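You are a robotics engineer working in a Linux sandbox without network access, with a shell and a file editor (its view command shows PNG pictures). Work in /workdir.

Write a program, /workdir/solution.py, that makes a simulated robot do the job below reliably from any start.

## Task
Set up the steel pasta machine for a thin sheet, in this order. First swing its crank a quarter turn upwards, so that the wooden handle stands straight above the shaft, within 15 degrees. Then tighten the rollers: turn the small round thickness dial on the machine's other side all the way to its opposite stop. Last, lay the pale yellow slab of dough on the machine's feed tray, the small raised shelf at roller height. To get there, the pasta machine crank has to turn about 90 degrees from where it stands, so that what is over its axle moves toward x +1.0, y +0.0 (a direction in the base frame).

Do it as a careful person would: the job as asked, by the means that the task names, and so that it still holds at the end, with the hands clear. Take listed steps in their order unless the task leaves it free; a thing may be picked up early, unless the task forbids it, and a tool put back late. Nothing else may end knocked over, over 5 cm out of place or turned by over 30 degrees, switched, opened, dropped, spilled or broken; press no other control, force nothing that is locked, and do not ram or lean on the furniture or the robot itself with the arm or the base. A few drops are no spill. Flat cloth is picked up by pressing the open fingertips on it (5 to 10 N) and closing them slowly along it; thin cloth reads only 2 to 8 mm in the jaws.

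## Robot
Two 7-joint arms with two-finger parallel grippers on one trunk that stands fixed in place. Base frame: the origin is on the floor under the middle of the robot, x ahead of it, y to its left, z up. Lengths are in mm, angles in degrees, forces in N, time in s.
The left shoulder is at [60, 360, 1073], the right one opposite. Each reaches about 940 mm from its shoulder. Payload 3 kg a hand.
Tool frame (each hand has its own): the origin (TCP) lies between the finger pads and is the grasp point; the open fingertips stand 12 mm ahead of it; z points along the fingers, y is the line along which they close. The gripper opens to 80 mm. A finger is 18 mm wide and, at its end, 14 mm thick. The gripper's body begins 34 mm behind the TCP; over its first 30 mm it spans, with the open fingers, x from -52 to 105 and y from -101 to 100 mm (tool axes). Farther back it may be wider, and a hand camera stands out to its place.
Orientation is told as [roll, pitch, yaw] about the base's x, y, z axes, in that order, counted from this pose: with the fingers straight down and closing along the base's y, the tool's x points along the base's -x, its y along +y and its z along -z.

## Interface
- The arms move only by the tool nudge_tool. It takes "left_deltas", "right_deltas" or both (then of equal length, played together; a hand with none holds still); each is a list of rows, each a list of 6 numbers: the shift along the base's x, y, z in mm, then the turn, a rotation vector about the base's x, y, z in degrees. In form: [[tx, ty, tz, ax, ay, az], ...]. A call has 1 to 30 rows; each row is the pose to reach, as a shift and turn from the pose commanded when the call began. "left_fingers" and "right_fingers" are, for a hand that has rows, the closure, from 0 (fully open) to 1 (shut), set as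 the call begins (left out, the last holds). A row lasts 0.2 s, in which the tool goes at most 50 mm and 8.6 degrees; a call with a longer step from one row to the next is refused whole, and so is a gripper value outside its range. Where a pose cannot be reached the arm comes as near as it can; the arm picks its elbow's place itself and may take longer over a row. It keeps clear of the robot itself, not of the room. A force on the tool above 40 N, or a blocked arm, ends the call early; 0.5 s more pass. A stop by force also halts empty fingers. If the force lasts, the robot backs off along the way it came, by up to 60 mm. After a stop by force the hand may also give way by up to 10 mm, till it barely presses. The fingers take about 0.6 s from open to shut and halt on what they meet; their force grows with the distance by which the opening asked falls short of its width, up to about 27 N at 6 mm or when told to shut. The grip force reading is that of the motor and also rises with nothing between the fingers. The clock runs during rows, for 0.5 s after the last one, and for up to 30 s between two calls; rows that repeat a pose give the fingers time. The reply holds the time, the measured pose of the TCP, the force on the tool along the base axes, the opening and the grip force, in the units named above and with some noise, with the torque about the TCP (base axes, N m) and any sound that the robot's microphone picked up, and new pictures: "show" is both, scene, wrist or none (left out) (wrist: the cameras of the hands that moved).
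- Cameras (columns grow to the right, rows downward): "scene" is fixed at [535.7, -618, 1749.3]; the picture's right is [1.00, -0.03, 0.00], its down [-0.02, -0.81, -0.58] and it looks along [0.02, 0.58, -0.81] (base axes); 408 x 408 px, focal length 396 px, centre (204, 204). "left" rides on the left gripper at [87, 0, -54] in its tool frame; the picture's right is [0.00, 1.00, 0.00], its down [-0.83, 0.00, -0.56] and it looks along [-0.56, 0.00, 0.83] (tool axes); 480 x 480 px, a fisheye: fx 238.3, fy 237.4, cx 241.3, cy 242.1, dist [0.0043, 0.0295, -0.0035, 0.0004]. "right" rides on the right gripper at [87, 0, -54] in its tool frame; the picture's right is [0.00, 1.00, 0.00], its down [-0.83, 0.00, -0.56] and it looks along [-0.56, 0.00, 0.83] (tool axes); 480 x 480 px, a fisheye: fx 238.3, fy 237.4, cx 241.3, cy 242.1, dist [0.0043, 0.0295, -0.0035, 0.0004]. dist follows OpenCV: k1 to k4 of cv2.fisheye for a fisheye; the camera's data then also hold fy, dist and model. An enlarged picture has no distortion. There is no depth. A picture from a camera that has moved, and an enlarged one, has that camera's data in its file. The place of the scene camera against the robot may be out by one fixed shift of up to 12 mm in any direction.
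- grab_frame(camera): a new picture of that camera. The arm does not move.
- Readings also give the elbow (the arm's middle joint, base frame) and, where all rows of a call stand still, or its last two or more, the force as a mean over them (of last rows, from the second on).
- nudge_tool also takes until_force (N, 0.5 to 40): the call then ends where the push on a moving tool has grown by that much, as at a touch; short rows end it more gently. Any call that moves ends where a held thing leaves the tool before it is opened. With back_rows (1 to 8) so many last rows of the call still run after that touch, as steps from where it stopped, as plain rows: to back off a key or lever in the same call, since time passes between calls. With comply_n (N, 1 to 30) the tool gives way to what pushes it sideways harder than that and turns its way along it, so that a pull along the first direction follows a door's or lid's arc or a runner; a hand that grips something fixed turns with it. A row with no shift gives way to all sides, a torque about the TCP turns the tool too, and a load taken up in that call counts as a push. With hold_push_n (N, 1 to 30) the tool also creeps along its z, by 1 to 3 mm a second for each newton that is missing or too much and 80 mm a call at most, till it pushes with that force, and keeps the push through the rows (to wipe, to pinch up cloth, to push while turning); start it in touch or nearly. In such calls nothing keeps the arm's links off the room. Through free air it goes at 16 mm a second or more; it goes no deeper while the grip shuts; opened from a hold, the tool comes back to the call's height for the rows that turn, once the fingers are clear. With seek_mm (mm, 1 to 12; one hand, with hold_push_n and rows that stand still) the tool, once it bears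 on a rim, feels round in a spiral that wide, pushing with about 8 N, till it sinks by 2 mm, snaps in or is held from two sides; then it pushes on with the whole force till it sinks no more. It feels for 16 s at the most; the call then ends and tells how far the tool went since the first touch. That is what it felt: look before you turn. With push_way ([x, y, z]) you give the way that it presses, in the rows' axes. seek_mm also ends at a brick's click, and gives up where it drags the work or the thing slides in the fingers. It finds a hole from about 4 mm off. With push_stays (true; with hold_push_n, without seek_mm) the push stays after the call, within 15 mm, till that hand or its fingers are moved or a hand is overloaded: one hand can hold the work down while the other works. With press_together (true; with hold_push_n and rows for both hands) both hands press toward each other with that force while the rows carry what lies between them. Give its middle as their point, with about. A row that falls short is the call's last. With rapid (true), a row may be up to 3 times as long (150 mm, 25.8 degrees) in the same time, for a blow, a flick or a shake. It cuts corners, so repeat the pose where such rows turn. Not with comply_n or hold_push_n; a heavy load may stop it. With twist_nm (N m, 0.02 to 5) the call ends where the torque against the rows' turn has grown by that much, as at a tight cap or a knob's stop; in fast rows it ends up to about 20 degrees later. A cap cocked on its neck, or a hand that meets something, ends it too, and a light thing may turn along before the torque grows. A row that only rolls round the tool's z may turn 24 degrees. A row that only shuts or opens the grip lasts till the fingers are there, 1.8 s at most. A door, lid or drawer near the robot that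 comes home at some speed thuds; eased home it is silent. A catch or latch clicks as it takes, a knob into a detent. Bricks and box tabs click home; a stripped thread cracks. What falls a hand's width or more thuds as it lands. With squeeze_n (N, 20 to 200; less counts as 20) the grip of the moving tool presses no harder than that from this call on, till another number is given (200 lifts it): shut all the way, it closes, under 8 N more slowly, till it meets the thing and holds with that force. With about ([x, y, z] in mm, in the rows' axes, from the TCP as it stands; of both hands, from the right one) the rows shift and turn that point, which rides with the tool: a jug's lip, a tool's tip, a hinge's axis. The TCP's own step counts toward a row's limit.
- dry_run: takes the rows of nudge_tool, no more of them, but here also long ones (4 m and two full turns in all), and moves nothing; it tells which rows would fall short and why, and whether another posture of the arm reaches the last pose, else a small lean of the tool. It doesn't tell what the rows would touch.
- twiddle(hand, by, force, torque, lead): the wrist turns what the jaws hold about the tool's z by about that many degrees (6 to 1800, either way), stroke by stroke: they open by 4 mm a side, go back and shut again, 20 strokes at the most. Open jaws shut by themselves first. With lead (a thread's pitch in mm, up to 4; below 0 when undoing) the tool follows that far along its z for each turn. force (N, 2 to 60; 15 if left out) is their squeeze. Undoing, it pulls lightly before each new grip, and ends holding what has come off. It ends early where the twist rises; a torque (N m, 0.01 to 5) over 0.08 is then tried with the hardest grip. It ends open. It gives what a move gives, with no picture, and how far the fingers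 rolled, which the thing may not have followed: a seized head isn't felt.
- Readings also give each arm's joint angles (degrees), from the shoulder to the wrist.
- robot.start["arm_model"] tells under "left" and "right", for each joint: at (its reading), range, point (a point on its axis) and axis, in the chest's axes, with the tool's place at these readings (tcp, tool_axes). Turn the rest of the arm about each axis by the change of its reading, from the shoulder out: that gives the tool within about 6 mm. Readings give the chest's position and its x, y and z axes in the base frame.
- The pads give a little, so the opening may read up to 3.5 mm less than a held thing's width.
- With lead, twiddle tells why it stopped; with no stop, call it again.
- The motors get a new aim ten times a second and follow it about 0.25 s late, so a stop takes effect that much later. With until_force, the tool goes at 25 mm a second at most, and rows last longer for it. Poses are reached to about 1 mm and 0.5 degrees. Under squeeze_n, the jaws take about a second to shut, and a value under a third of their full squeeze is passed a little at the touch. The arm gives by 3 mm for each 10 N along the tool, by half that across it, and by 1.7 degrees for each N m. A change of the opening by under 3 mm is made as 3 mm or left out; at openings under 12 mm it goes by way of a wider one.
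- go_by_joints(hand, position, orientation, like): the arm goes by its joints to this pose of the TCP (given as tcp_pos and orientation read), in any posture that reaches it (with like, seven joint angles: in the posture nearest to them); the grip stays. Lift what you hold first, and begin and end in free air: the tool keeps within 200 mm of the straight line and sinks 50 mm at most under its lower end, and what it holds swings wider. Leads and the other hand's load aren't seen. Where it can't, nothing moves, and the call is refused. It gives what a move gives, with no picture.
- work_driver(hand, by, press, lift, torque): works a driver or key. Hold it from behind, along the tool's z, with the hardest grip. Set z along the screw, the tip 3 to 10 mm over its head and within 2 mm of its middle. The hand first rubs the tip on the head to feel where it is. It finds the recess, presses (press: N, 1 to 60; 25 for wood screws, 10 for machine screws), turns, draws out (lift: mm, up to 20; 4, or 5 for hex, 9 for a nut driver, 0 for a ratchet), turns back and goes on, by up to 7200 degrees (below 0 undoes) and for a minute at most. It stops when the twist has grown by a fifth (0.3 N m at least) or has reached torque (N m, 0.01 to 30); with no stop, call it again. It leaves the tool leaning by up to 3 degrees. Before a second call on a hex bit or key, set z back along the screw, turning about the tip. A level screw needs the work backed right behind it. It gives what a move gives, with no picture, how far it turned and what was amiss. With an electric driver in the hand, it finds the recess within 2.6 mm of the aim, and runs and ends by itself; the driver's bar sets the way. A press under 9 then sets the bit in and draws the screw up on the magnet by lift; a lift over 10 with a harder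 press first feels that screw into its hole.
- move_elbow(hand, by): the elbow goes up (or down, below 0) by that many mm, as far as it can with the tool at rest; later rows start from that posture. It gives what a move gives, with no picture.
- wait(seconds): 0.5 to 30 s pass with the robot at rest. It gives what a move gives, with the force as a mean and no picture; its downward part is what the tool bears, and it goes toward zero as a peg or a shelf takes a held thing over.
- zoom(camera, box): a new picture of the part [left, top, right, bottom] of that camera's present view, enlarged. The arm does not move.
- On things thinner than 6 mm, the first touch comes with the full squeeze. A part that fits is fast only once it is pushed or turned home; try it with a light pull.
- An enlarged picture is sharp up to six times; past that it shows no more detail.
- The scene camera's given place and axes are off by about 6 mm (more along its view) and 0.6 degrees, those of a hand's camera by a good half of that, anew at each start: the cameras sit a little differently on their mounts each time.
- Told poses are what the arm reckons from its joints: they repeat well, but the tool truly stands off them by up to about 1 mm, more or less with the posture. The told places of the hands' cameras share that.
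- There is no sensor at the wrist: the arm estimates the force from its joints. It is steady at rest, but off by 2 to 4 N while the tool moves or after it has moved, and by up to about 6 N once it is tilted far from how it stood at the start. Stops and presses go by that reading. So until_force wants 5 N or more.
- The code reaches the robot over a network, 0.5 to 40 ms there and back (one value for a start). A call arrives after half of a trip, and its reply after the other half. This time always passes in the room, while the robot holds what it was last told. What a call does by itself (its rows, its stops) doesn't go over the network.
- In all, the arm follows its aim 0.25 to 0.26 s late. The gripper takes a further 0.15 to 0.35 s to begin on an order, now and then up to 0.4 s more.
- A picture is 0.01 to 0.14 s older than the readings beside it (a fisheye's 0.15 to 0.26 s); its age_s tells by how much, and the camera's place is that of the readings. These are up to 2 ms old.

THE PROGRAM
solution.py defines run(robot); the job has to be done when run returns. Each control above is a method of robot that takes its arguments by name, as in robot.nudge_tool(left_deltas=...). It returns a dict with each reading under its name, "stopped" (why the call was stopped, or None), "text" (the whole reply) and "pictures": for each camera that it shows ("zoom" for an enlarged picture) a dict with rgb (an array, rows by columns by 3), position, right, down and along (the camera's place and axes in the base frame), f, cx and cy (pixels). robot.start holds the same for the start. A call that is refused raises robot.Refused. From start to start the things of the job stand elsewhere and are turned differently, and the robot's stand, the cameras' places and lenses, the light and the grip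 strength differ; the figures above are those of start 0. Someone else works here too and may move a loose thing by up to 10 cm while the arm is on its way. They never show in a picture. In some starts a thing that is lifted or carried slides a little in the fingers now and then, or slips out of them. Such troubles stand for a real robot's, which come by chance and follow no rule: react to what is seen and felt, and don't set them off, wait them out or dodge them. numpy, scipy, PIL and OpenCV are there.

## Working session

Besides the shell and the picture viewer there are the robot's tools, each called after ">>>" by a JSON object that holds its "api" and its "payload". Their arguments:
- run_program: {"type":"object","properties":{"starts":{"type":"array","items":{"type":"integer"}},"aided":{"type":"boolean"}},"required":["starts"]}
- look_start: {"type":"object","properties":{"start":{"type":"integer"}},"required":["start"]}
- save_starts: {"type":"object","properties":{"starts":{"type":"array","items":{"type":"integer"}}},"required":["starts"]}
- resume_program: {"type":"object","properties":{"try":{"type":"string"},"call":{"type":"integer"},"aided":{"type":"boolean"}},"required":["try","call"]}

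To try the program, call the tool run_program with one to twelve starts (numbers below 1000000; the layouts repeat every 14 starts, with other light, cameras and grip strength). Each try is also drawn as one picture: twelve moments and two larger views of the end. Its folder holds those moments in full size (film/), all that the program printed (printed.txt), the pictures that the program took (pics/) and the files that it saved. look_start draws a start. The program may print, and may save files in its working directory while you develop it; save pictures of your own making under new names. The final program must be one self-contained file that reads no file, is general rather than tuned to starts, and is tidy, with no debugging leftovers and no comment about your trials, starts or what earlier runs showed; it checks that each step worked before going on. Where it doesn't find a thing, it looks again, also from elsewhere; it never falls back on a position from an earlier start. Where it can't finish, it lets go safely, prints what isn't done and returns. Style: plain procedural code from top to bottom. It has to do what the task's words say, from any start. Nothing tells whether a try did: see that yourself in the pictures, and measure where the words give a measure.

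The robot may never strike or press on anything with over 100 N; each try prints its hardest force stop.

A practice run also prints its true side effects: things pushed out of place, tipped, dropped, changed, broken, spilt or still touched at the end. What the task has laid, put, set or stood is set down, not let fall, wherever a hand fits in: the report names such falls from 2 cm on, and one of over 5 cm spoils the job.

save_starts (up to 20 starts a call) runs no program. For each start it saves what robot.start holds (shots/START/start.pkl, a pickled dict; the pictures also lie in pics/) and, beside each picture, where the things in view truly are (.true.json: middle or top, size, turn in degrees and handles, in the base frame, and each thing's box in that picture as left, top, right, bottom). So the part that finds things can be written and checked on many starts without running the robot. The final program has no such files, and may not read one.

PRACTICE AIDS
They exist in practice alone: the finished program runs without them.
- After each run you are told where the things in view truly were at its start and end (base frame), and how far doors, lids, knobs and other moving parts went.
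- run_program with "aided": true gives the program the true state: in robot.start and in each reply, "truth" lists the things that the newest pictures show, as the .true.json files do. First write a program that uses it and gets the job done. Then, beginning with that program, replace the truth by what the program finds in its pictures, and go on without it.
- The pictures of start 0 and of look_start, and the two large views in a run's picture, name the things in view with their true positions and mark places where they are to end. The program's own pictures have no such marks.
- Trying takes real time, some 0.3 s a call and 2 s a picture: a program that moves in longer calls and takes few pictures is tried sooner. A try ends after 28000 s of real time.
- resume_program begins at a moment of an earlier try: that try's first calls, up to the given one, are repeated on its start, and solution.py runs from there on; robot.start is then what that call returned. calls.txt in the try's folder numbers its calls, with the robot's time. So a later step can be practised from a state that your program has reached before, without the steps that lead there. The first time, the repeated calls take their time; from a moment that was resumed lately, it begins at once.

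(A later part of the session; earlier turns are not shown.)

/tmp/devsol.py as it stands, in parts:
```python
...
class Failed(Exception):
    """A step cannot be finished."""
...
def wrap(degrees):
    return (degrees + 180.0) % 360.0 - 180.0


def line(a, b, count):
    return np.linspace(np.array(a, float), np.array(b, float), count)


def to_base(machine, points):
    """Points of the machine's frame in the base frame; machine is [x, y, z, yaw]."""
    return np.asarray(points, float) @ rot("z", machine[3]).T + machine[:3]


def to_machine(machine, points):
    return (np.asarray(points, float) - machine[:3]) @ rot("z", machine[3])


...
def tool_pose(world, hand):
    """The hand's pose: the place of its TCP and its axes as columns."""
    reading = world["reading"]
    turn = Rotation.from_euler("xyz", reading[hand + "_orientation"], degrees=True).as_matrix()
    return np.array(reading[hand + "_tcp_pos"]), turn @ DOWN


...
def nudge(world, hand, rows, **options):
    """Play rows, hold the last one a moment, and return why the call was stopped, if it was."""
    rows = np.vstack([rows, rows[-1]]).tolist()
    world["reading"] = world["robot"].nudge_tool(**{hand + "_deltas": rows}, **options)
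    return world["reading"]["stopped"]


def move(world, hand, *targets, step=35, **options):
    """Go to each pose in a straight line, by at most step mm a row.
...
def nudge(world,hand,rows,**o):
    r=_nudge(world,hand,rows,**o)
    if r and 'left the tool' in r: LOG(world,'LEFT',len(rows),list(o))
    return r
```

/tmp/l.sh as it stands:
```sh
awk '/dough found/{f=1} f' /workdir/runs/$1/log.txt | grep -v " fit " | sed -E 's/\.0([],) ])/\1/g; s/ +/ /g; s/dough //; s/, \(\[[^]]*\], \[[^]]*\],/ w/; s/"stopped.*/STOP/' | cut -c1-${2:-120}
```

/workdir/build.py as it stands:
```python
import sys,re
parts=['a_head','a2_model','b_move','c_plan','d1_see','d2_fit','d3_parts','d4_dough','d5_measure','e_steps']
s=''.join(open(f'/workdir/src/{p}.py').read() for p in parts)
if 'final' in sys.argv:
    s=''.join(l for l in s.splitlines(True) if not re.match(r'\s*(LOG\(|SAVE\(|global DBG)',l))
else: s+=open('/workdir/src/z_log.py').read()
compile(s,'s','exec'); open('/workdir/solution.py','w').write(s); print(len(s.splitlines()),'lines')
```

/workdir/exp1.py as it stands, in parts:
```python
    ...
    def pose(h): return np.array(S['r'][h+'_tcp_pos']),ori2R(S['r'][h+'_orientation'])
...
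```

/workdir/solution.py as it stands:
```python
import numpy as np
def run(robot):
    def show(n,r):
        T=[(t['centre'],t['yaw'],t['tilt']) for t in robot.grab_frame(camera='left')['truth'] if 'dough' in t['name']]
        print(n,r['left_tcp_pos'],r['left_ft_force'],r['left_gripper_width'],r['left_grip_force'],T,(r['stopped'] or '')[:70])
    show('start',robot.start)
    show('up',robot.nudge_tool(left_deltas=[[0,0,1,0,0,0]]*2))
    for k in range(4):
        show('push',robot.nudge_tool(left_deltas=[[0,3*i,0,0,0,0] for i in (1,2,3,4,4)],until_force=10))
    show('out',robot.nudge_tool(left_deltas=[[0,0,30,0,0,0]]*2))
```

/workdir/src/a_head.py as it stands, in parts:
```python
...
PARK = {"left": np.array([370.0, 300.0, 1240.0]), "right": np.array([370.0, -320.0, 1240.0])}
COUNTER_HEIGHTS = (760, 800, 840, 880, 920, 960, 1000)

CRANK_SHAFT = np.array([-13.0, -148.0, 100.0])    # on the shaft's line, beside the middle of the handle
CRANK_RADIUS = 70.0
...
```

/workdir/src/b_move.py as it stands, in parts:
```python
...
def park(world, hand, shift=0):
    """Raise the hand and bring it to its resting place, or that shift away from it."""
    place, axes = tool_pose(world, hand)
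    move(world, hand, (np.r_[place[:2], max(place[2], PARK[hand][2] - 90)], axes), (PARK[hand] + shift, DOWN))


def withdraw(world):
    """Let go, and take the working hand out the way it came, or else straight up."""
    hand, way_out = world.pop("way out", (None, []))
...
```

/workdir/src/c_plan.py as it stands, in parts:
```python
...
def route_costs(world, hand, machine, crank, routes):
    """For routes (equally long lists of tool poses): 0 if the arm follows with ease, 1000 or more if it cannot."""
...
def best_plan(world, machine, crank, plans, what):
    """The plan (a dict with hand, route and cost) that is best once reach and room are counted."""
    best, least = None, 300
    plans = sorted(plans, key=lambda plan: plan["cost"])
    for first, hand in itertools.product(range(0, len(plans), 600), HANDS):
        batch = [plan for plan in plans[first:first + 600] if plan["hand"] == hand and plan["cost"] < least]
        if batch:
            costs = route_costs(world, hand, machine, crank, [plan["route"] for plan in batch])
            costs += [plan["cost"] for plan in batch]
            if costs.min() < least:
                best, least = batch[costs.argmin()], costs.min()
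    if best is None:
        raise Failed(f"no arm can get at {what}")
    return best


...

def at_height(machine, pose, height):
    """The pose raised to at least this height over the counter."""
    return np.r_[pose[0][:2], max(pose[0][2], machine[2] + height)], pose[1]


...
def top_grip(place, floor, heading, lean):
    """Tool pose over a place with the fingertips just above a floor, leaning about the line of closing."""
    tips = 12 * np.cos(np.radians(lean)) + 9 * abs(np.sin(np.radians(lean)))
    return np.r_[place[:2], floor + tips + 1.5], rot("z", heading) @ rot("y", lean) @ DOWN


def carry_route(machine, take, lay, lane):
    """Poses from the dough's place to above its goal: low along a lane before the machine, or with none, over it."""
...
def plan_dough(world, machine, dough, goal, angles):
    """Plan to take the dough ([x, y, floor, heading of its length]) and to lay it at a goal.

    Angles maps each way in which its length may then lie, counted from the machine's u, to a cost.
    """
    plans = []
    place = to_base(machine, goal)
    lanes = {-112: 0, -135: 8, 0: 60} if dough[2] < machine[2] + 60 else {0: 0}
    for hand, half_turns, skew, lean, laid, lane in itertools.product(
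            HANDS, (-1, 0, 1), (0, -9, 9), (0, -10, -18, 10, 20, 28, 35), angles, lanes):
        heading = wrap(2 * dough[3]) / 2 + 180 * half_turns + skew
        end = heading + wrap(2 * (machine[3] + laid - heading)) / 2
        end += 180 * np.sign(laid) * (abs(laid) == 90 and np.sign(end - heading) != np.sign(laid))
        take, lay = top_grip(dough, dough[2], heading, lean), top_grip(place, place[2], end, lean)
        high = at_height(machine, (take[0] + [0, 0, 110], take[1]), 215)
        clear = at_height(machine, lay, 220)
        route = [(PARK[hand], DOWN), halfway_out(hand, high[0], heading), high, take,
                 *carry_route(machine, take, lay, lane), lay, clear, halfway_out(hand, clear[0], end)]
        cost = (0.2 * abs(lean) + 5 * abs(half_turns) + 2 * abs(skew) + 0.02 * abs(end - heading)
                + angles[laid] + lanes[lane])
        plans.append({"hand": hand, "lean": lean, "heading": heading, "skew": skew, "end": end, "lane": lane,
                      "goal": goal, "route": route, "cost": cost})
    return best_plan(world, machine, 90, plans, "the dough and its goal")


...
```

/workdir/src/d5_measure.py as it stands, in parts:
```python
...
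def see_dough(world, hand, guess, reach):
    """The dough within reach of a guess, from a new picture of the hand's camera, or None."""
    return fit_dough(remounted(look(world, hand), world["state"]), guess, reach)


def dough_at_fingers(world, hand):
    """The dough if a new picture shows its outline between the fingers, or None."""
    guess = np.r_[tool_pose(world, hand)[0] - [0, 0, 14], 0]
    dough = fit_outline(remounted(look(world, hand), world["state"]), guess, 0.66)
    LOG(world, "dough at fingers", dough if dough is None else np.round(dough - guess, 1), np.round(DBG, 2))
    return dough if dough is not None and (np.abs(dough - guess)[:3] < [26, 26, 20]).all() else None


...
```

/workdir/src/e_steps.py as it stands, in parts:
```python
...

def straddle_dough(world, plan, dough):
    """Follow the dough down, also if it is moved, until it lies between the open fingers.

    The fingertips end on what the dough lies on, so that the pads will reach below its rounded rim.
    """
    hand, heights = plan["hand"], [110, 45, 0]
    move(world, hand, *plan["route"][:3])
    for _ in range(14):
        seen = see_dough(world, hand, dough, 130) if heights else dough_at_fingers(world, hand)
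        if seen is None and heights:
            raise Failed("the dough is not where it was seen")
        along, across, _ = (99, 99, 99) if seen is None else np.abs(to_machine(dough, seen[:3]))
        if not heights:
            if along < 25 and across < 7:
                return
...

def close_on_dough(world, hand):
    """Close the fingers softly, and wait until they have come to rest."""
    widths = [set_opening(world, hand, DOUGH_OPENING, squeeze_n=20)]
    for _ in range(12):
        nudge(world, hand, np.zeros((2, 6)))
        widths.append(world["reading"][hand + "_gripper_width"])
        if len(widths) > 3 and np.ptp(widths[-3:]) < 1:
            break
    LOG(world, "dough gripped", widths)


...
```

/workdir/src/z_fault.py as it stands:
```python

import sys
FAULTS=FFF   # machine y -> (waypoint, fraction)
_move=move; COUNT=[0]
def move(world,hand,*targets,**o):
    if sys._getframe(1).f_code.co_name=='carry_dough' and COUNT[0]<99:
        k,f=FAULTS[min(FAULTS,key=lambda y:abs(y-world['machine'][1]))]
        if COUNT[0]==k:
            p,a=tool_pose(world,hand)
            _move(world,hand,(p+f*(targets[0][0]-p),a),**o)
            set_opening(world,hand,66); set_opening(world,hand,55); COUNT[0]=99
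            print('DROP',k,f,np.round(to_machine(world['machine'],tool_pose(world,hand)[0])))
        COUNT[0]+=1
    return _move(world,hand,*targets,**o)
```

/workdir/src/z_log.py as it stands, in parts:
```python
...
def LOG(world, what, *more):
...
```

```bash
cd /workdir && python3 - <<'E'
p='src/e_steps.py'; s=open(p).read()
a=s.index('def straddle_dough'); b=s.index('def close_on_dough')
s=s[:a]+'''def push_clear(world, hand):
    """With one of the open fingers, push the dough a little toward the handy place."""
    place, axes = tool_pose(world, hand)
    side = np.sign(axes[:, 1] @ (to_base(world["machine"], HANDY_PLACE) - place))
    raised = place + [0, 0, 1]
    LOG(world, "dough pushed", side)
    move(world, hand, (raised, axes), (raised + 55 * side * axes[:, 1], axes), step=4, until_force=10)


def straddle_dough(world, plan, dough):
    """Follow the dough down, also if it is moved, until it lies between the open fingers.

    The fingertips end on what the dough lies on, so that the pads will reach below its rounded rim.
    If a finger lands on a higher edge beside it, the dough is first pushed clear of that edge.
    """
    hand, heights = plan["hand"], [110, 45, 0]
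    may_push = dough[2] < world["machine"][2] + 60
    move(world, hand, *plan["route"][:3])
    for _ in range(16):
        seen = see_dough(world, hand, dough, 130) if heights else dough_at_fingers(world, hand)
        if seen is None and heights:
            raise Failed("the dough is not where it was seen")
        along, across, _ = (99, 99, 99) if seen is None else np.abs(to_machine(dough, seen[:3]))
        if not heights:
            if along < 25 and across < 7:
                if not may_push or tool_pose(world, hand)[0][2] < top_grip(dough, dough[2], 0, plan["lean"])[0][2] + 6.5:
                    return
                push_clear(world, hand)
                may_push = False
            heights = [110, 45, 0]
        else:
            dough = seen
            if heights == [0] and max(along / 2, across) > 5:
                heights = [45, 0]
        grip = adjusted_grip(world, plan, dough)
        height = heights.pop(0)
        if height:
            move(world, hand, at_height(dough, tool_pose(world, hand), 55), backed_up(grip, height), step=20)
        else:
            move(world, hand, backed_up(grip, 16), step=4, until_force=8)
            nudge(world, hand, line([0, 0, -1, 0, 0, 0], [0, 0, -26, 0, 0, 0], 26), until_force=8)
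            LOG(world, "touch", round(tool_pose(world, hand)[0][2] - grip[0][2], 1))
    raise Failed("the dough does not lie still")


'''+s[b:]
# tidy: split the planned grip's adjustment off, and use one helper for raising a pose
s=s.replace('def straddle_dough','''def adjusted_grip(world, plan, dough):
    """The planned grip, shifted and turned to where the dough lies now, if the arm can still carry it from there."""
    heading = plan["heading"] + wrap(2 * (dough[3] + plan["skew"] - plan["heading"])) / 2
    if abs(heading - plan["heading"]) < 6:
        heading = plan["heading"]
    grip = top_grip(dough, dough[2], heading, plan["lean"])
    if np.linalg.norm(grip[0][:2] - plan["route"][3][0][:2]) > 12 or heading != plan["heading"]:
        route = [raised(grip, 45), grip, *carry_route(world["machine"], grip, plan["route"][-3], plan["lane"])]
        if route_costs(world, plan["hand"], world["machine"], 90, [route])[0] > 150:
            raise Failed("the dough has been moved and needs another grip")
    return grip


def straddle_dough''')
s=s.replace('backed_up(','raised(')
s=s.replace('''    place, axes = tool_pose(world, hand)
    side = np.sign(axes[:, 1] @ (to_base(world["machine"], HANDY_PLACE) - place))
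    raised = place + [0, 0, 1]
    LOG(world, "dough pushed", side)
    move(world, hand, (raised, axes), (raised + 55 * side * axes[:, 1], axes), step=4, until_force=10)
''','''    place, axes = raised(tool_pose(world, hand), 1)
    side = np.sign(axes[:, 1] @ (to_base(world["machine"], HANDY_PLACE) - place))
    LOG(world, "dough pushed", side)
    move(world, hand, (place, axes), (place + 55 * side * axes[:, 1], axes), step=4, until_force=10)
''')
s=s.replace('''    hand, heights = plan["hand"], [110, 45, 0]
''','''    hand, grip, heights = plan["hand"], plan["route"][3], [110, 45, 0]
''').replace('top_grip(dough, dough[2], 0, plan["lean"])[0][2] + 6.5','grip[0][2] + 6.5')
open(p,'w').write(s)
p='src/c_plan.py'; s=open(p).read()
s=s.replace('''def at_height(''','''def raised(pose, distance):
    """The pose shifted straight up."""
    return pose[0] + [0, 0, distance], pose[1]


def at_height(''').replace('at_height(machine, (take[0] + [0, 0, 110], take[1]), 215)','at_height(machine, raised(take, 110), 215)')
open(p,'w').write(s)
p='src/d5_measure.py'; s=open(p).read()
s=s.replace('guess, 0.66)','guess, 0.58)')
open(p,'w').write(s)
E
python3 build.py; awk 'length>120' solution.py | grep -v LOG | head -3; sed -n '/^def push_clear/,/^def close_on_dough/p' solution.py
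```

```text
1071 lines
    if isinstance(what,dict): what='plan '+' '.join(str(v if isinstance(v,str) else round(v)) for k,v in what.items() if k not in('route','goal'))
        h=min(HANDS,key=lambda h:r[h+'_tcp_pos'][2]); T=T,(r[h+'_ft_force'],r[h+'_wrist_torque'],r[h+'_gripper_width'],r[h+'_grip_force'],r.get('stopped'))
def push_clear(world, hand):
    """With one of the open fingers, push the dough a little toward the handy place."""
    place, axes = raised(tool_pose(world, hand), 1)
    side = np.sign(axes[:, 1] @ (to_base(world["machine"], HANDY_PLACE) - place))
    LOG(world, "dough pushed", side)
    move(world, hand, (place, axes), (place + 55 * side * axes[:, 1], axes), step=4, until_force=10)


def adjusted_grip(world, plan, dough):
    """The planned grip, shifted and turned to where the dough lies now, if the arm can still carry it from there."""
    heading = plan["heading"] + wrap(2 * (dough[3] + plan["skew"] - plan["heading"])) / 2
    if abs(heading - plan["heading"]) < 6:
        heading = plan["heading"]
    grip = top_grip(dough, dough[2], heading, plan["lean"])
    if np.linalg.norm(grip[0][:2] - plan["route"][3][0][:2]) > 12 or heading != plan["heading"]:
        route = [raised(grip, 45), grip, *carry_route(world["machine"], grip, plan["route"][-3], plan["lane"])]
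        if route_costs(world, plan["hand"], world["machine"], 90, [route])[0] > 150:
            raise Failed("the dough has been moved and needs another grip")
    return grip


def straddle_dough(world, plan, dough):
    """Follow the dough down, also if it is moved, until it lies between the open fingers.

    The fingertips end on what the dough lies on, so that the pads will reach below its rounded rim.
    If a finger lands on a higher edge beside it, the dough is first pushed clear of that edge.
    """
    hand, grip, heights = plan["hand"], plan["route"][3], [110, 45, 0]
    may_push = dough[2] < world["machine"][2] + 60
    move(world, hand, *plan["route"][:3])
    for _ in range(16):
        seen = see_dough(world, hand, dough, 130) if heights else dough_at_fingers(world, hand)
        if seen is None and heights:
            raise Failed("the dough is not where it was seen")
        along, across, _ = (99, 99, 99) if seen is None else np.abs(to_machine(dough, seen[:3]))
        if not heights:
            if along < 25 and across < 7:
                if not may_push or tool_pose(world, hand)[0][2] < grip[0][2] + 6.5:
                    return
                push_clear(world, hand)
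                may_push = False
            heights = [110, 45, 0]
        else:
            dough = seen
            if heights == [0] and max(along / 2, across) > 5:
                heights = [45, 0]
        grip = adjusted_grip(world, plan, dough)
        height = heights.pop(0)
        if height:
            move(world, hand, at_height(dough, tool_pose(world, hand), 55), raised(grip, height), step=20)
        else:
            move(world, hand, raised(grip, 16), step=4, until_force=8)
            nudge(world, hand, line([0, 0, -1, 0, 0, 0], [0, 0, -26, 0, 0, 0], 26), until_force=8)
            LOG(world, "touch", round(tool_pose(world, hand)[0][2] - grip[0][2], 1))
    raise Failed("the dough does not lie still")


def close_on_dough(world, hand):
```

>>> {"api": "run_program", "payload": {"starts": [46,60,75,76], "aided": true}}

```text
start 46: the program ran to its end; ended at 302 s after 172 calls; force stops 0; side effects: none; picture: runs/038_start46/film.png
truly, at the start (base frame, mm): pasta machine crank middle [662.0, 14.0, 980.0], turned to 90.0 degrees (shut 0.0, open 360.0); pasta machine thickness dial middle [707.0, 73.0, 980.0], turned to 180.0 degrees (shut 0.0, open 180.0); slab of pasta dough middle [630.0, -322.0, 899.0], turned 180.0 degrees; pasta machine feed tray top [742.0, 58.0, 1012.0], turned -90.0 degrees; pasta machine middle [638.0, 58.0, 952.0], turned -90.0 degrees; plastic board middle [630.0, -322.0, 885.0], turned -180.0 degrees; radicchio leaf middle [630.0, 370.0, 892.0], turned -90.0 degrees; radicchio leaf middle [705.0, 327.0, 892.0], turned 30.0 degrees; salad plate middle [680.0, 370.0, 889.0], turned 180.0 degrees; jug of rice middle [862.0, -139.0, 930.0], turned 90.0 degrees; radicchio leaf middle [705.0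, 413.0, 892.0], turned 150.0 degrees; weighing bowl middle [862.0, -332.0, 911.0], turned 180.0 degrees
truly, at the end (base frame, mm): pasta machine crank middle [681.0, 15.0, 1000.0], turned to 179.5 degrees (shut 0.0, open 360.0); pasta machine thickness dial middle [708.0, 73.0, 980.0], turned to -0.0 degrees (shut 0.0, open 180.0); slab of pasta dough middle [743.0, 58.0, 1020.0], turned 89.0 degrees; pasta machine feed tray top [741.0, 59.0, 1012.0], turned -89.0 degrees; radicchio leaf middle [630.0, 370.0, 892.0], turned -90.0 degrees; plastic board middle [630.0, -322.0, 885.0], turned -180.0 degrees
truly, parts that move: pasta machine crank turns from 0 (shut) to 360 (open) degrees: 90 at the start, 89.7 to 179.5 on the way, 179.5 at the end; pasta machine thickness dial turns from 0 (shut) to 180 (open) degrees: 180 at the start, -0 to 180 on the way, -0 at the end; baking chest crown caps drawer slides from 0 (shut) to 115 (open) mm: -0 at the start, -0 to -0 on the way, -0 at the end; salad spinner crank turns from 0 (shut) to 360 (open) degrees: 0 at the start, 0 to 0 on the way, 0 at the end; salad spinner lid turns from 0 (shut) to 100 (open) degrees: -0 at the start, -0 to -0 on the way, -0 at the end; salad spinner basket turns from 0 (shut) to 360 (open) degrees: 0 at the start, 0 to 0 on the way, 0 at the end; bench tool unit top drawer slides from 0 (shut) to 560 (open) mm: 0 at the start, 0 to 0 on the way, 0 at the end; bench tool unit middle drawer slides from 0 (shut) to 560 (open) mm: 0 at the start, 0 to 0 on the way, 0 at the end
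Could not lay the dough on the tray this time: the dough is not in the fingers

start 60: the program ran to its end; ended at 241 s after 126 calls; force stops 0; side effects: none; picture: runs/038_start60/film.png
truly, at the start (base frame, mm): pasta machine crank middle [662.0, 14.0, 980.0], turned to 90.0 degrees (shut 0.0, open 360.0); pasta machine thickness dial middle [707.0, 72.0, 980.0], turned to 180.0 degrees (shut 0.0, open 180.0); slab of pasta dough middle [630.0, -322.0, 899.0], turned 180.0 degrees; pasta machine feed tray top [742.0, 58.0, 1012.0], turned -90.0 degrees; baking chest corks drawer middle [617.0, 497.0, 1318.0], slid to 0.0 (shut 0.0, open 115.0); radicchio leaf middle [630.0, 370.0, 892.0], turned -90.0 degrees; pasta machine middle [638.0, 58.0, 952.0], turned -90.0 degrees; baking chest crown caps drawer middle [739.0, 497.0, 1318.0], slid to 0.0 (shut 0.0, open 115.0); radicchio leaf middle [705.0, 326.0, 892.0], turned 30.0 degrees; salad plate middle [680.0, 370.0, 889.0], turned 180.0 degrees; radicchio leaf middle [705.0, 413.0, 892.0], turned 150.0 degrees
truly, at the end (base frame, mm): pasta machine crank middle [685.0, 15.0, 1000.0], turned to 180.4 degrees (shut 0.0, open 360.0); pasta machine thickness dial middle [712.0, 73.0, 980.0], turned to -0.0 degrees (shut 0.0, open 180.0); slab of pasta dough middle [747.0, 54.0, 1020.0], turned -128.0 degrees; pasta machine feed tray top [745.0, 58.0, 1012.0], turned -91.0 degrees; radicchio leaf middle [630.0, 370.0, 892.0], turned -90.0 degrees; plastic board middle [630.0, -322.0, 885.0], turned 180.0 degrees
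truly, parts that move: pasta machine crank turns from 0 (shut) to 360 (open) degrees: 90 at the start, 90 to 180.4 on the way, 180.4 at the end; pasta machine thickness dial turns from 0 (shut) to 180 (open) degrees: 180 at the start, -0 to 180 on the way, -0 at the end; baking chest corks drawer slides from 0 (shut) to 115 (open) mm: 0 at the start, 0 to 0 on the way, 0 at the end; baking chest crown caps drawer slides from 0 (shut) to 115 (open) mm: 0 at the start, 0 to 0 on the way, 0 at the end; balcony door slides from 0 (shut) to 425 (open) mm: 0 at the start, 0 to 0 on the way, 0 at the end; salad spinner crank turns from 0 (shut) to 360 (open) degrees: 0 at the start, 0 to 0 on the way, 0 at the end; salad spinner lid turns from 0 (shut) to 100 (open) degrees: -0 at the start, -0 to -0 on the way, -0 at the end; salad spinner basket turns from 0 (shut) to 360 (open) degrees: 0 at the start, 0 to 0 on the way, 0 at the end

start 75: the program ran to its end; ended at 291 s after 157 calls; force stops 0; side effects: none; picture: runs/038_start75/film.png
truly, at the start (base frame, mm): pasta machine crank middle [603.0, -410.0, 980.0], turned to 90.0 degrees (shut 0.0, open 360.0); pasta machine thickness dial middle [676.0, -401.0, 980.0], turned to 180.0 degrees (shut 0.0, open 180.0); slab of pasta dough middle [342.0, -625.0, 899.0], turned 135.0 degrees; pasta machine feed tray top [690.0, -436.0, 1012.0], turned -135.0 degrees; plastic board middle [342.0, -625.0, 885.0], turned 135.0 degrees; pasta machine middle [616.0, -362.0, 952.0], turned -135.0 degrees
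truly, at the end (base frame, mm): pasta machine crank middle [615.0, -423.0, 1000.0], turned to 178.7 degrees (shut 0.0, open 360.0); pasta machine thickness dial middle [676.0, -402.0, 980.0], turned to -0.0 degrees (shut 0.0, open 180.0); slab of pasta dough middle [687.0, -441.0, 1020.0], turned -137.0 degrees; pasta machine feed tray top [688.0, -436.0, 1012.0], turned -135.0 degrees; balcony door middle [649.0, 521.0, 1107.0], slid to 0.0 (shut 0.0, open 425.0); pasta machine middle [615.0, -361.0, 952.0], turned -135.0 degrees
truly, parts that move: pasta machine crank turns from 0 (shut) to 360 (open) degrees: 90 at the start, 89.8 to 178.7 on the way, 178.7 at the end; pasta machine thickness dial turns from 0 (shut) to 180 (open) degrees: 180 at the start, -0 to 180 on the way, -0 at the end; balcony door slides from 0 (shut) to 425 (open) mm: 0 at the start, 0 to 0 on the way, 0 at the end; bench tool unit top drawer slides from 0 (shut) to 560 (open) mm: 0 at the start, 0 to 0 on the way, 0 at the end; kitchen scale tare button slides from 0 (shut) to 2 (open) mm: -0 at the start, -0 to -0 on the way, -0 at the end; salad spinner lid turns from 0 (shut) to 100 (open) degrees: -0 at the start, -0 to -0 on the way, -0 at the end; salad spinner basket turns from 0 (shut) to 360 (open) degrees: 0 at the start, 0 to 0 on the way, 0 at the end; bench tool unit middle drawer slides from 0 (shut) to 560 (open) mm: 0 at the start, 0 to 0 on the way, 0 at the end

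start 76: the program ran to its end; ended at 433 s after 218 calls; force stops 0; side effects: none; picture: runs/038_start76/film.png
truly, at the start (base frame, mm): pasta machine crank middle [762.0, -14.0, 980.0], turned to 90.0 degrees (shut 0.0, open 360.0); pasta machine thickness dial middle [807.0, 44.0, 980.0], turned to 180.0 degrees (shut 0.0, open 180.0); slab of pasta dough middle [730.0, -350.0, 899.0], turned 180.0 degrees; pasta machine feed tray top [842.0, 30.0, 1012.0], turned -90.0 degrees; baking chest corks drawer middle [717.0, 497.0, 1318.0], slid to 0.0 (shut 0.0, open 115.0); baking chest stock drawer middle [717.0, 497.0, 1408.0], slid to 0.0 (shut 0.0, open 115.0); baking chest crown caps drawer middle [839.0, 497.0, 1318.0], slid to 0.0 (shut 0.0, open 115.0); plastic board middle [730.0, -350.0, 885.0], turned 180.0 degrees; baking chest mushroom drawer middle [839.0, 497.0, 1408.0], slid to -0.0 (shut 0.0, open 115.0); pasta machine middle [738.0, 30.0, 952.0], turned -90.0 degrees; radicchio leaf middle [730.0, 370.0, 892.0], turned -90.0 degrees
truly, at the end (base frame, mm): pasta machine crank middle [782.0, -13.0, 1000.0], turned to 177.8 degrees (shut 0.0, open 360.0); pasta machine thickness dial middle [809.0, 46.0, 980.0], turned to -0.0 degrees (shut 0.0, open 180.0); slab of pasta dough middle [844.0, 35.0, 1020.0], turned -142.0 degrees; pasta machine feed tray top [842.0, 31.0, 1012.0], turned -90.0 degrees; balcony door middle [191.0, 627.0, 1107.0], slid to 0.0 (shut 0.0, open 425.0); baking chest corks drawer middle [717.0, 497.0, 1318.0], slid to 0.0 (shut 0.0, open 115.0); baking chest stock drawer middle [717.0, 497.0, 1408.0], slid to 0.0 (shut 0.0, open 115.0)
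truly, parts that move: pasta machine crank turns from 0 (shut) to 360 (open) degrees: 90 at the start, 90 to 177.8 on the way, 177.8 at the end; pasta machine thickness dial turns from 0 (shut) to 180 (open) degrees: 180 at the start, -0 to 180 on the way, -0 at the end; baking chest corks drawer slides from 0 (shut) to 115 (open) mm: 0 at the start, 0 to 0 on the way, 0 at the end; baking chest stock drawer slides from 0 (shut) to 115 (open) mm: 0 at the start, 0 to 0 on the way, 0 at the end; baking chest crown caps drawer slides from 0 (shut) to 115 (open) mm: 0 at the start, 0 to 0 on the way, 0 at the end; baking chest mushroom drawer slides from 0 (shut) to 115 (open) mm: -0 at the start, -0 to -0 on the way, -0 at the end; balcony door slides from 0 (shut) to 425 (open) mm: 0 at the start, 0 to 0 on the way, 0 at the end; salad spinner crank turns from 0 (shut) to 360 (open) degrees: 0 at the start, 0 to 0 on the way, 0 at the end
Could not lay the dough on the tray this time: the dough has been moved and needs another grip
Could not lay the dough on the tray this time: the dough has been moved and needs another grip
Could not lay the dough on the tray this time: the dough has been moved and needs another grip
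```

```bash
cd /workdir && bash /tmp/l.sh 038_start46 130 | sed -E 's/\[[0-9.]+ [0-9. ]+\] #/#/'; grep -h -E "touch|pushed" runs/038_start{60,75,76}/log.txt | cut -c1-30
```

```text
189.1 found [ 624. -324. 884. 0.] [ 633. -323.4 883.5 180.6] # ([630, -322, 899], 180, 0)
189.1 plan right -18 1 0 60 -112 13 # 
195.2 [ 633.5 -323.6 885.4 179.7] # ([630, -322, 899], 180, 0)
197 [ 633.4 -323.6 887.3 180.9] # ([630, -322, 899], 180, 0)
198.7 [ 634.5 -323.7 887.1 181.5] # ([630, -322, 899], 180, 0)
205.4 touch 3 # ('' w 79.9, 0, STOP
205.4 at fingers [ 8.5 2.3 -3.5 4.7] # ([630, -322, 899], -180, 0)
211.6 gripped [53.6, 53.6, 53.6, 53.6] # (([630, -322, 899], -180, 0) w 53.6, 2.6, None))
212.7 at fingers [20.7 4.5 -8.7 21.3] # ([630, -324, 934], 180, 0)
215.5 at fingers [ 13.7 0.3 -5.1 365.3] # ([579, -132, 934], 180, 0)
218.3 at fingers [14.2 -0.3 -5.9 5.6] # ([577, 59, 935], 180, 0)
219.9 LEFT 6 [] # 
220.8 at fingers None # ([578, 59, 896], 177, 0)
228.3 at fingers None # ([578, 59, 896], 177, 0)
245.1 found [561. 54. 884. 0.] [577.4 59.1 890.1 178.7] # ([578, 59, 896], 177, 0)
245.1 plan left -10 -1 0 -90 -112 4 # 
249.6 [578. 58.3 890.1 179.7] # ([578, 59, 896], 177, 0)
251.3 [576.1 58.4 890. 178.4] # ([578, 59, 896], 177, 0)
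252.9 [576.9 58.6 888.2 179.2] # ([578, 59, 896], 177, 0)
260.4 touch -1.2 # ('' w 79.5, 0.1, STOP
260.4 at fingers [ 4.8 0.3 -2.5 -5.4] # ([578, 59, 896], 177, 0)
266.6 gripped [53.6, 53.6, 53.6, 53.3] # (([578, 59, 896], 177, 0) w 53.3, 2.3, None))
267.7 at fingers [13.9 1.7 -7.8 10. ] # ([578, 58, 931], 177, 0)
268.7 at fingers [ 8. 1. -4.4 186.2] # ([583, 58, 931], 177, 0)
268.7 at fingers [ 9.2 1.2 -4.6 185.2] # ([583, 58, 931], 177, 0)
270.9 at fingers [ 10. -1.6 -6.3 177.3] # ([582, 58, 1050], 177, 0)
273.5 at fingers [ 10. -1.2 -4.1 176.2] # ([744, 60, 1048], 177, 0)
277.4 at fingers [ 1.3 -18.5 -12.5 292.2] # ([742, 58, 1050], 90, 0)
280.8 gripped laid # (([742, 58, 1050], 90, 0) w 53.3, 2.4, None))
284.4 [ 741.3 58.1 1010.6 90.7] # ([743, 58, 1020], 89, 0)
295.7 crank 93 0.76 # 89.5
195.1 touch 1.1 # ('', ([0.9, 
245.7 touch 0.9 # ('', ([-0.3,
381.5 touch -0.4 # ('', ([-2.0
```

```bash
cd /workdir && bash /tmp/l.sh 038_start76 130 | sed -E 's/\[[0-9.]+ [0-9. ]+\] #/#/'; grep -h plan runs/038_start76/log.txt | cut -c1-50; grep " fit " runs/038_start76/log.txt | tail -4
```

```text
249.7 found [ 728. -351. 885. 0.] [ 733.2 -350.3 885.3 180.7] # ([730, -350, 899], 180, 0)
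249.7 plan right 35 181 0 210 -112 37 # 
263.6 [ 726.8 -352. 885.1 344.1] # ([730, -350, 899], 180, 0)
284.5 found [ 728. -351. 885. 0.] [ 733.1 -350.7 885.5 180.3] # ([730, -350, 899], 180, 0)
284.5 plan right 35 180 0 210 -112 37 # 
299.5 [ 728.8 -351.3 885. 180.1] # ([730, -350, 899], 180, 0)
301.4 [ 728.6 -351.7 887.5 186.5] # ([730, -350, 899], 180, 0)
322.1 found [ 728. -351. 885. 0.] [ 732.9 -350.8 885.5 183.1] # ([730, -350, 899], 180, 0)
322.1 plan right 35 174 -9 210 -112 55 # 
336.2 [ 726. -352.8 884.8 344.6] # ([730, -350, 899], 180, 0)
356.1 found [ 728. -351. 885. 0.] [ 733.2 -350.6 884.4 182.1] # ([730, -350, 899], 180, 0)
356.1 plan right 35 173 -9 210 -112 55 # 
370.2 [ 729. -351.3 884.5 183.7] # ([730, -350, 899], 180, 0)
372.1 [ 728.7 -351.9 889. 185. ] # ([730, -350, 899], 180, 0)
373.8 [ 729.3 -351.2 889.5 186.9] # ([730, -350, 899], 180, 0)
381.5 touch -0.4 # ('' w 79.8, 0, STOP
381.5 at fingers [ -0.4 -1.1 -0.2 188.3] # ([730, -350, 899], 180, 0)
387.8 gripped [53.6, 53.6, 53.6, 53.6] # (([730, -350, 899], 180, 0) w 53.6, 2.3, None))
388.9 at fingers [ -1.2 -1.3 -7. 183.5] # ([730, -351, 934], -179, 0)
391.8 at fingers [ -2.9 -1.7 -5. 182.6] # ([684, -159, 934], -179, 0)
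394.7 at fingers [ -2.5 -1.1 -6.8 182.2] # ([684, 34, 934], -179, 0)
396.8 at fingers [ -1.9 -1.6 -6.8 184.3] # ([684, 34, 1051], -179, 0)
399.6 at fingers [ -2. -1.4 -5.8 182.9] # ([844, 35, 1051], -180, 0)
401.9 at fingers [ -0.7 -1.9 -5.7 219.8] # ([844, 35, 1052], -143, 1)
405.2 gripped laid # (([844, 35, 1052], -143, 1) w 53.6, 1.7, None))
409.3 [ 843.8 34.9 1010.9 224.8] # ([844, 35, 1020], -142, 0)
426.3 crank 89 0.79 # 87.80000000000001
26.6 plan right 25 90 -40 46 1 # 
93.3 plan left -50 -90 -15 27 19 # 
249.7 plan right 35 181 0 210 -112 37 # 
284.5 plan right 35 180 0 210 -112 37 # 
322.1 plan right 35 174 -9 210 -112 55 # 
356.1 plan right 35 173 -9 210 -112 55 # 
214.7 fit [795.3  35.  879.1   0.4] 0.51 0.51 # [795.  31. 880.   0.]
228.6 fit [795.4  35.2 879.2   0.4] 0.5 0.5 # [795.  31. 880.   0.]
409.3 fit [794.3  33.4 878.9  -0.1] 0.32 0.33 # [795.  31. 880.   0.]
426.3 fit [794.8  32.6 878.2   0.3] 0.4 0.4 # [795.  31. 880.   0.]
```

```bash
cd /workdir && python3 - <<'E'
import glob,re,numpy as np
F=[];S=[]
for f in sorted(glob.glob('runs/0[123]*/log.txt')):
    if f<'runs/015': continue
    for l in open(f):
        m=re.match(r'[\d.]+ dough (found \[[^]]*\] )?\[([^]]*)\] \[[^]]*\] # \(\[([^]]*)\], ([-\d.]+), (\d+)',l)
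        if m and int(m[5])<5:
            e=np.array(m[2].split(),float); t=np.array(m[3].split(','),float)
            d=(e[3]-float(m[4])+90)%180-90; flip=abs((e[3]-float(m[4])+180)%360-180)>90
            (F if m[1] else S).append((d,flip,np.linalg.norm(e[:2]-t[:2])))
for n,A in (('found',F),('close',S)):
    A=np.array(A); print(n,len(A),'flips',A[:,1].sum(),'err pct',np.round(np.percentile(A[:,0],[0,2,10,50,90,98,100]),1),'flip errs',np.round(np.sort(A[A[:,1]>0,0])))
E
```

```text
found 73 flips 1.0 err pct [-2.1 -1.2  0.   1.8  4.3  6.6  7.6] flip errs [2.]
close 378 flips 35.0 err pct [-15.9  -6.4  -0.3   3.    7.9  15.4  33.7] flip errs [-16. -15. -14. -12. -12. -10.  -9.  -9.  -4.  -1.   3.   3.   3.   3.
   4.   5.   5.   6.   6.   6.   7.   7.   7.   8.   8.   9.  12.  14.
  16.  21.  22.  22.  25.  26.  34.]
```

```bash
cd /workdir && python3 - <<'E'
p='src/e_steps.py'; s=open(p).read()
s=s.replace('if abs(heading - plan["heading"]) < 6:','if abs(heading - plan["heading"]) < 20:    # so little the closing fingers set right')
s=s.replace('[route])[0] > 150:','[route])[0] > COST_LIMIT:')
open(p,'w').write(s)
p='src/c_plan.py'; s=open(p).read()
s=s.replace('best, least = None, 300','best, least = None, COST_LIMIT')
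open(p,'w').write(s)
p='src/a_head.py'; s=open(p).read()
s=s.replace('''COUNTER_HEIGHTS = (760, 800, 840, 880, 920, 960, 1000)
''','''COUNTER_HEIGHTS = (760, 800, 840, 880, 920, 960, 1000)
COST_LIMIT = 300                                  # routes that cost more are not taken
''')
open(p,'w').write(s)
p='src/z_fault.py'; s=open(p).read()
s=s.replace("COUNT[0]<99:","COUNT[0]<99 and targets:")
s+='''
_pd=plan_dough; N=[0]
def plan_dough(world,machine,dough,goal,angles):
    N[0]+=1
    if N[0]==1 and FAULTS[min(FAULTS,key=lambda y:abs(y-machine[1]))][0]==99: print('STAGE'); raise Failed('x')
    return _pd(world,machine,dough,goal,angles)
'''
open(p,'w').write(s)
E
python3 build.py && sed 's/FFF/{30:(99,0),547:(99,0),221:(2,0.33),140:(1,0.58),-400:(2,0.34)}/' src/z_fault.py >> solution.py
```

```text
1072 lines
```

>>> {"api": "run_program", "payload": {"starts": [76,77,72,73,75], "aided": true}}

```text
start 76: the program ran to its end; ended at 360 s after 199 calls; force stops 0; side effects: none; picture: runs/039_start76/film.png
truly, at the start (base frame, mm): pasta machine crank middle [762.0, -14.0, 980.0], turned to 90.0 degrees (shut 0.0, open 360.0); pasta machine thickness dial middle [807.0, 44.0, 980.0], turned to 180.0 degrees (shut 0.0, open 180.0); slab of pasta dough middle [730.0, -350.0, 899.0], turned 180.0 degrees; pasta machine feed tray top [842.0, 30.0, 1012.0], turned -90.0 degrees; baking chest corks drawer middle [717.0, 497.0, 1318.0], slid to 0.0 (shut 0.0, open 115.0); baking chest stock drawer middle [717.0, 497.0, 1408.0], slid to 0.0 (shut 0.0, open 115.0); baking chest crown caps drawer middle [839.0, 497.0, 1318.0], slid to 0.0 (shut 0.0, open 115.0); plastic board middle [730.0, -350.0, 885.0], turned 180.0 degrees; baking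 chest mushroom drawer middle [839.0, 497.0, 1408.0], slid to -0.0 (shut 0.0, open 115.0); pasta machine middle [738.0, 30.0, 952.0], turned -90.0 degrees; radicchio leaf middle [730.0, 370.0, 892.0], turned -90.0 degrees
truly, at the end (base frame, mm): pasta machine crank middle [781.0, -13.0, 1000.0], turned to 176.5 degrees (shut 0.0, open 360.0); pasta machine thickness dial middle [808.0, 46.0, 980.0], turned to 0.0 degrees (shut 0.0, open 180.0); slab of pasta dough middle [844.0, 31.0, 1020.0], turned 147.0 degrees; pasta machine feed tray top [841.0, 32.0, 1012.0], turned -89.0 degrees; balcony door middle [191.0, 627.0, 1107.0], slid to 0.0 (shut 0.0, open 425.0); baking chest corks drawer middle [717.0, 497.0, 1318.0], slid to 0.0 (shut 0.0, open 115.0); baking chest stock drawer middle [717.0, 497.0, 1408.0], slid to 0.0 (shut 0.0, open 115.0)
truly, parts that move: pasta machine crank turns from 0 (shut) to 360 (open) degrees: 90 at the start, 90 to 176.5 on the way, 176.5 at the end; pasta machine thickness dial turns from 0 (shut) to 180 (open) degrees: 180 at the start, -0 to 180 on the way, 0 at the end; baking chest corks drawer slides from 0 (shut) to 115 (open) mm: 0 at the start, 0 to 0 on the way, 0 at the end; baking chest stock drawer slides from 0 (shut) to 115 (open) mm: 0 at the start, 0 to 0 on the way, 0 at the end; baking chest crown caps drawer slides from 0 (shut) to 115 (open) mm: 0 at the start, 0 to 0 on the way, 0 at the end; baking chest mushroom drawer slides from 0 (shut) to 115 (open) mm: -0 at the start, -0 to -0 on the way, -0 at the end; balcony door slides from 0 (shut) to 425 (open) mm: 0 at the start, 0 to 0 on the way, 0 at the end; salad spinner crank turns from 0 (shut) to 360 (open) degrees: 0 at the start, 0 to 0 on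 the way, 0 at the end
STAGE

start 77: the program ran to its end; ended at 385 s after 237 calls; force stops 0; side effects: none; picture: runs/039_start77/film.png
truly, at the start (base frame, mm): pasta machine crank middle [444.0, 493.0, 980.0], turned to 90.0 degrees (shut 0.0, open 360.0); pasta machine thickness dial middle [435.0, 566.0, 980.0], turned to 180.0 degrees (shut 0.0, open 180.0); slab of pasta dough middle [659.0, 232.0, 899.0], turned -135.0 degrees; pasta machine feed tray top [470.0, 580.0, 1012.0], turned -45.0 degrees; pasta machine middle [396.0, 506.0, 952.0], turned -45.0 degrees; plastic board middle [659.0, 232.0, 885.0], turned -135.0 degrees
truly, at the end (base frame, mm): pasta machine crank middle [459.0, 507.0, 1000.0], turned to 180.9 degrees (shut 0.0, open 360.0); pasta machine thickness dial middle [436.0, 567.0, 980.0], turned to -0.0 degrees (shut 0.0, open 180.0); slab of pasta dough middle [471.0, 582.0, 1020.0], turned 126.0 degrees; pasta machine feed tray top [469.0, 581.0, 1012.0], turned -44.0 degrees; pasta machine middle [396.0, 506.0, 952.0], turned -44.0 degrees
truly, parts that move: pasta machine crank turns from 0 (shut) to 360 (open) degrees: 90 at the start, 90 to 180.9 on the way, 180.9 at the end; pasta machine thickness dial turns from 0 (shut) to 180 (open) degrees: 180 at the start, -0 to 180 on the way, -0 at the end; bench tool unit top drawer slides from 0 (shut) to 560 (open) mm: 0 at the start, 0 to 0 on the way, 0 at the end; kitchen scale tare button slides from 0 (shut) to 2 (open) mm: -0 at the start, -0 to -0 on the way, -0 at the end; salad spinner lid turns from 0 (shut) to 100 (open) degrees: -0 at the start, -0 to -0 on the way, -0 at the end; bench tool unit middle drawer slides from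 0 (shut) to 560 (open) mm: 0 at the start, 0 to 0 on the way, 0 at the end
STAGE
Could not lay the dough on the tray this time: the dough is not in the fingers

start 72: the program ran to its end; ended at 309 s after 175 calls; force stops 1, the hardest at 40 N; side effects: none; picture: runs/039_start72/film.png
truly, at the start (base frame, mm): pasta machine crank middle [712.0, 177.0, 980.0], turned to 90.0 degrees (shut 0.0, open 360.0); pasta machine thickness dial middle [758.0, 235.0, 980.0], turned to 180.0 degrees (shut 0.0, open 180.0); slab of pasta dough middle [680.0, -159.0, 899.0], turned 180.0 degrees; pasta machine feed tray top [792.0, 221.0, 1012.0], turned -90.0 degrees; pasta machine middle [688.0, 221.0, 952.0], turned -90.0 degrees; radicchio leaf middle [680.0, 520.0, 892.0], turned -90.0 degrees; plastic board middle [680.0, -159.0, 885.0], turned 180.0 degrees; radicchio leaf middle [755.0, 476.0, 892.0], turned 30.0 degrees; salad plate middle [730.0, 520.0, 889.0], turned 180.0 degrees; radicchio leaf middle [755.0, 563.0, 892.0], turned 150.0 degrees
truly, at the end (base frame, mm): pasta machine crank middle [733.0, 178.0, 1000.0], turned to 177.6 degrees (shut 0.0, open 360.0); pasta machine thickness dial middle [761.0, 236.0, 980.0], turned to -0.0 degrees (shut 0.0, open 180.0); slab of pasta dough middle [799.0, 219.0, 1020.0], turned 89.0 degrees; pasta machine feed tray top [794.0, 221.0, 1012.0], turned -90.0 degrees
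truly, parts that move: pasta machine crank turns from 0 (shut) to 360 (open) degrees: 90 at the start, 89.2 to 177.6 on the way, 177.6 at the end; pasta machine thickness dial turns from 0 (shut) to 180 (open) degrees: 180 at the start, -0 to 180 on the way, -0 at the end; salad spinner crank turns from 0 (shut) to 360 (open) degrees: 0 at the start, 0 to 0 on the way, 0 at the end; salad spinner lid turns from 0 (shut) to 100 (open) degrees: -0 at the start, -0 to -0 on the way, -0 at the end; salad spinner basket turns from 0 (shut) to 360 (open) degrees: 0 at the start, 0 to 0 on the way, 0 at the end; bench tool unit top drawer slides from 0 (shut) to 560 (open) mm: 0 at the start, 0 to 0 on the way, 0 at the end
DROP 2 0.33 [-112. -126.   63.]
Could not lay the dough on the tray this time: the dough is not in the fingers

start 73: the program ran to its end; ended at 316 s after 174 calls; force stops 0; side effects: none; picture: runs/039_start73/film.png
truly, at the start (base frame, mm): pasta machine crank middle [662.0, 96.0, 980.0], turned to 90.0 degrees (shut 0.0, open 360.0); pasta machine thickness dial middle [707.0, 155.0, 980.0], turned to 180.0 degrees (shut 0.0, open 180.0); slab of pasta dough middle [630.0, -240.0, 899.0], turned 180.0 degrees; pasta machine feed tray top [742.0, 140.0, 1012.0], turned -90.0 degrees; baking chest corks drawer middle [617.0, 698.0, 1318.0], slid to 0.0 (shut 0.0, open 115.0); plastic board middle [630.0, -240.0, 885.0], turned -180.0 degrees; radicchio leaf middle [630.0, 570.0, 892.0], turned -90.0 degrees; pasta machine middle [638.0, 140.0, 952.0], turned -90.0 degrees
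truly, at the end (base frame, mm): pasta machine crank middle [682.0, 97.0, 1000.0], turned to 178.4 degrees (shut 0.0, open 360.0); pasta machine thickness dial middle [710.0, 154.0, 980.0], turned to -0.0 degrees (shut 0.0, open 180.0); slab of pasta dough middle [747.0, 144.0, 1020.0], turned 86.0 degrees; pasta machine feed tray top [743.0, 139.0, 1012.0], turned -91.0 degrees; plastic board middle [630.0, -240.0, 885.0], turned 180.0 degrees
truly, parts that move: pasta machine crank turns from 0 (shut) to 360 (open) degrees: 90 at the start, 89.9 to 178.4 on the way, 178.4 at the end; pasta machine thickness dial turns from 0 (shut) to 180 (open) degrees: 180 at the start, -0 to 180 on the way, -0 at the end; baking chest corks drawer slides from 0 (shut) to 115 (open) mm: 0 at the start, 0 to 0 on the way, 0 at the end; bench tool unit top drawer slides from 0 (shut) to 560 (open) mm: 0 at the start, 0 to 0 on the way, 0 at the end; salad spinner crank turns from 0 (shut) to 360 (open) degrees: 0 at the start, 0 to 0 on the way, 0 at the end; salad spinner lid turns from 0 (shut) to 100 (open) degrees: -0 at the start, -0 to -0 on the way, -0 at the end; bench tool unit middle drawer slides from 0 (shut) to 560 (open) mm: 0 at the start, 0 to 0 on the way, 0 at the end
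DROP 1 0.58 [ -93. -271.   61.]
Could not lay the dough on the tray this time: the dough is not in the fingers

start 75: the program ran to its end; ended at 397 s after 222 calls; force stops 0; side effects: none; picture: runs/039_start75/film.png
truly, at the start (base frame, mm): pasta machine crank middle [603.0, -410.0, 980.0], turned to 90.0 degrees (shut 0.0, open 360.0); pasta machine thickness dial middle [676.0, -401.0, 980.0], turned to 180.0 degrees (shut 0.0, open 180.0); slab of pasta dough middle [342.0, -625.0, 899.0], turned 135.0 degrees; pasta machine feed tray top [690.0, -436.0, 1012.0], turned -135.0 degrees; plastic board middle [342.0, -625.0, 885.0], turned 135.0 degrees; pasta machine middle [616.0, -362.0, 952.0], turned -135.0 degrees
truly, at the end (base frame, mm): pasta machine crank middle [615.0, -422.0, 1000.0], turned to 177.8 degrees (shut 0.0, open 360.0); pasta machine thickness dial middle [676.0, -401.0, 980.0], turned to -0.0 degrees (shut 0.0, open 180.0); slab of pasta dough middle [689.0, -438.0, 1020.0], turned -145.0 degrees; pasta machine feed tray top [689.0, -434.0, 1012.0], turned -135.0 degrees; balcony door middle [649.0, 521.0, 1107.0], slid to 0.0 (shut 0.0, open 425.0); pasta machine middle [615.0, -360.0, 952.0], turned -135.0 degrees
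truly, parts that move: pasta machine crank turns from 0 (shut) to 360 (open) degrees: 90 at the start, 89.9 to 177.8 on the way, 177.8 at the end; pasta machine thickness dial turns from 0 (shut) to 180 (open) degrees: 180 at the start, -0 to 180 on the way, -0 at the end; balcony door slides from 0 (shut) to 425 (open) mm: 0 at the start, 0 to 0 on the way, 0 at the end; bench tool unit top drawer slides from 0 (shut) to 560 (open) mm: 0 at the start, 0 to 0 on the way, 0 at the end; kitchen scale tare button slides from 0 (shut) to 2 (open) mm: -0 at the start, -0 to -0 on the way, -0 at the end; salad spinner lid turns from 0 (shut) to 100 (open) degrees: -0 at the start, -0 to -0 on the way, -0 at the end; salad spinner basket turns from 0 (shut) to 360 (open) degrees: 0 at the start, 0 to 0 on the way, 0 at the end; bench tool unit middle drawer slides from 0 (shut) to 560 (open) mm: 0 at the start, 0 to 0 on the way, 0 at the end
DROP 2 0.34 [-112. -136.   59.]
Could not lay the dough on the tray this time: the dough is not in the fingers
Could not lay the dough on the tray this time: no arm can get at the dough and its goal
```

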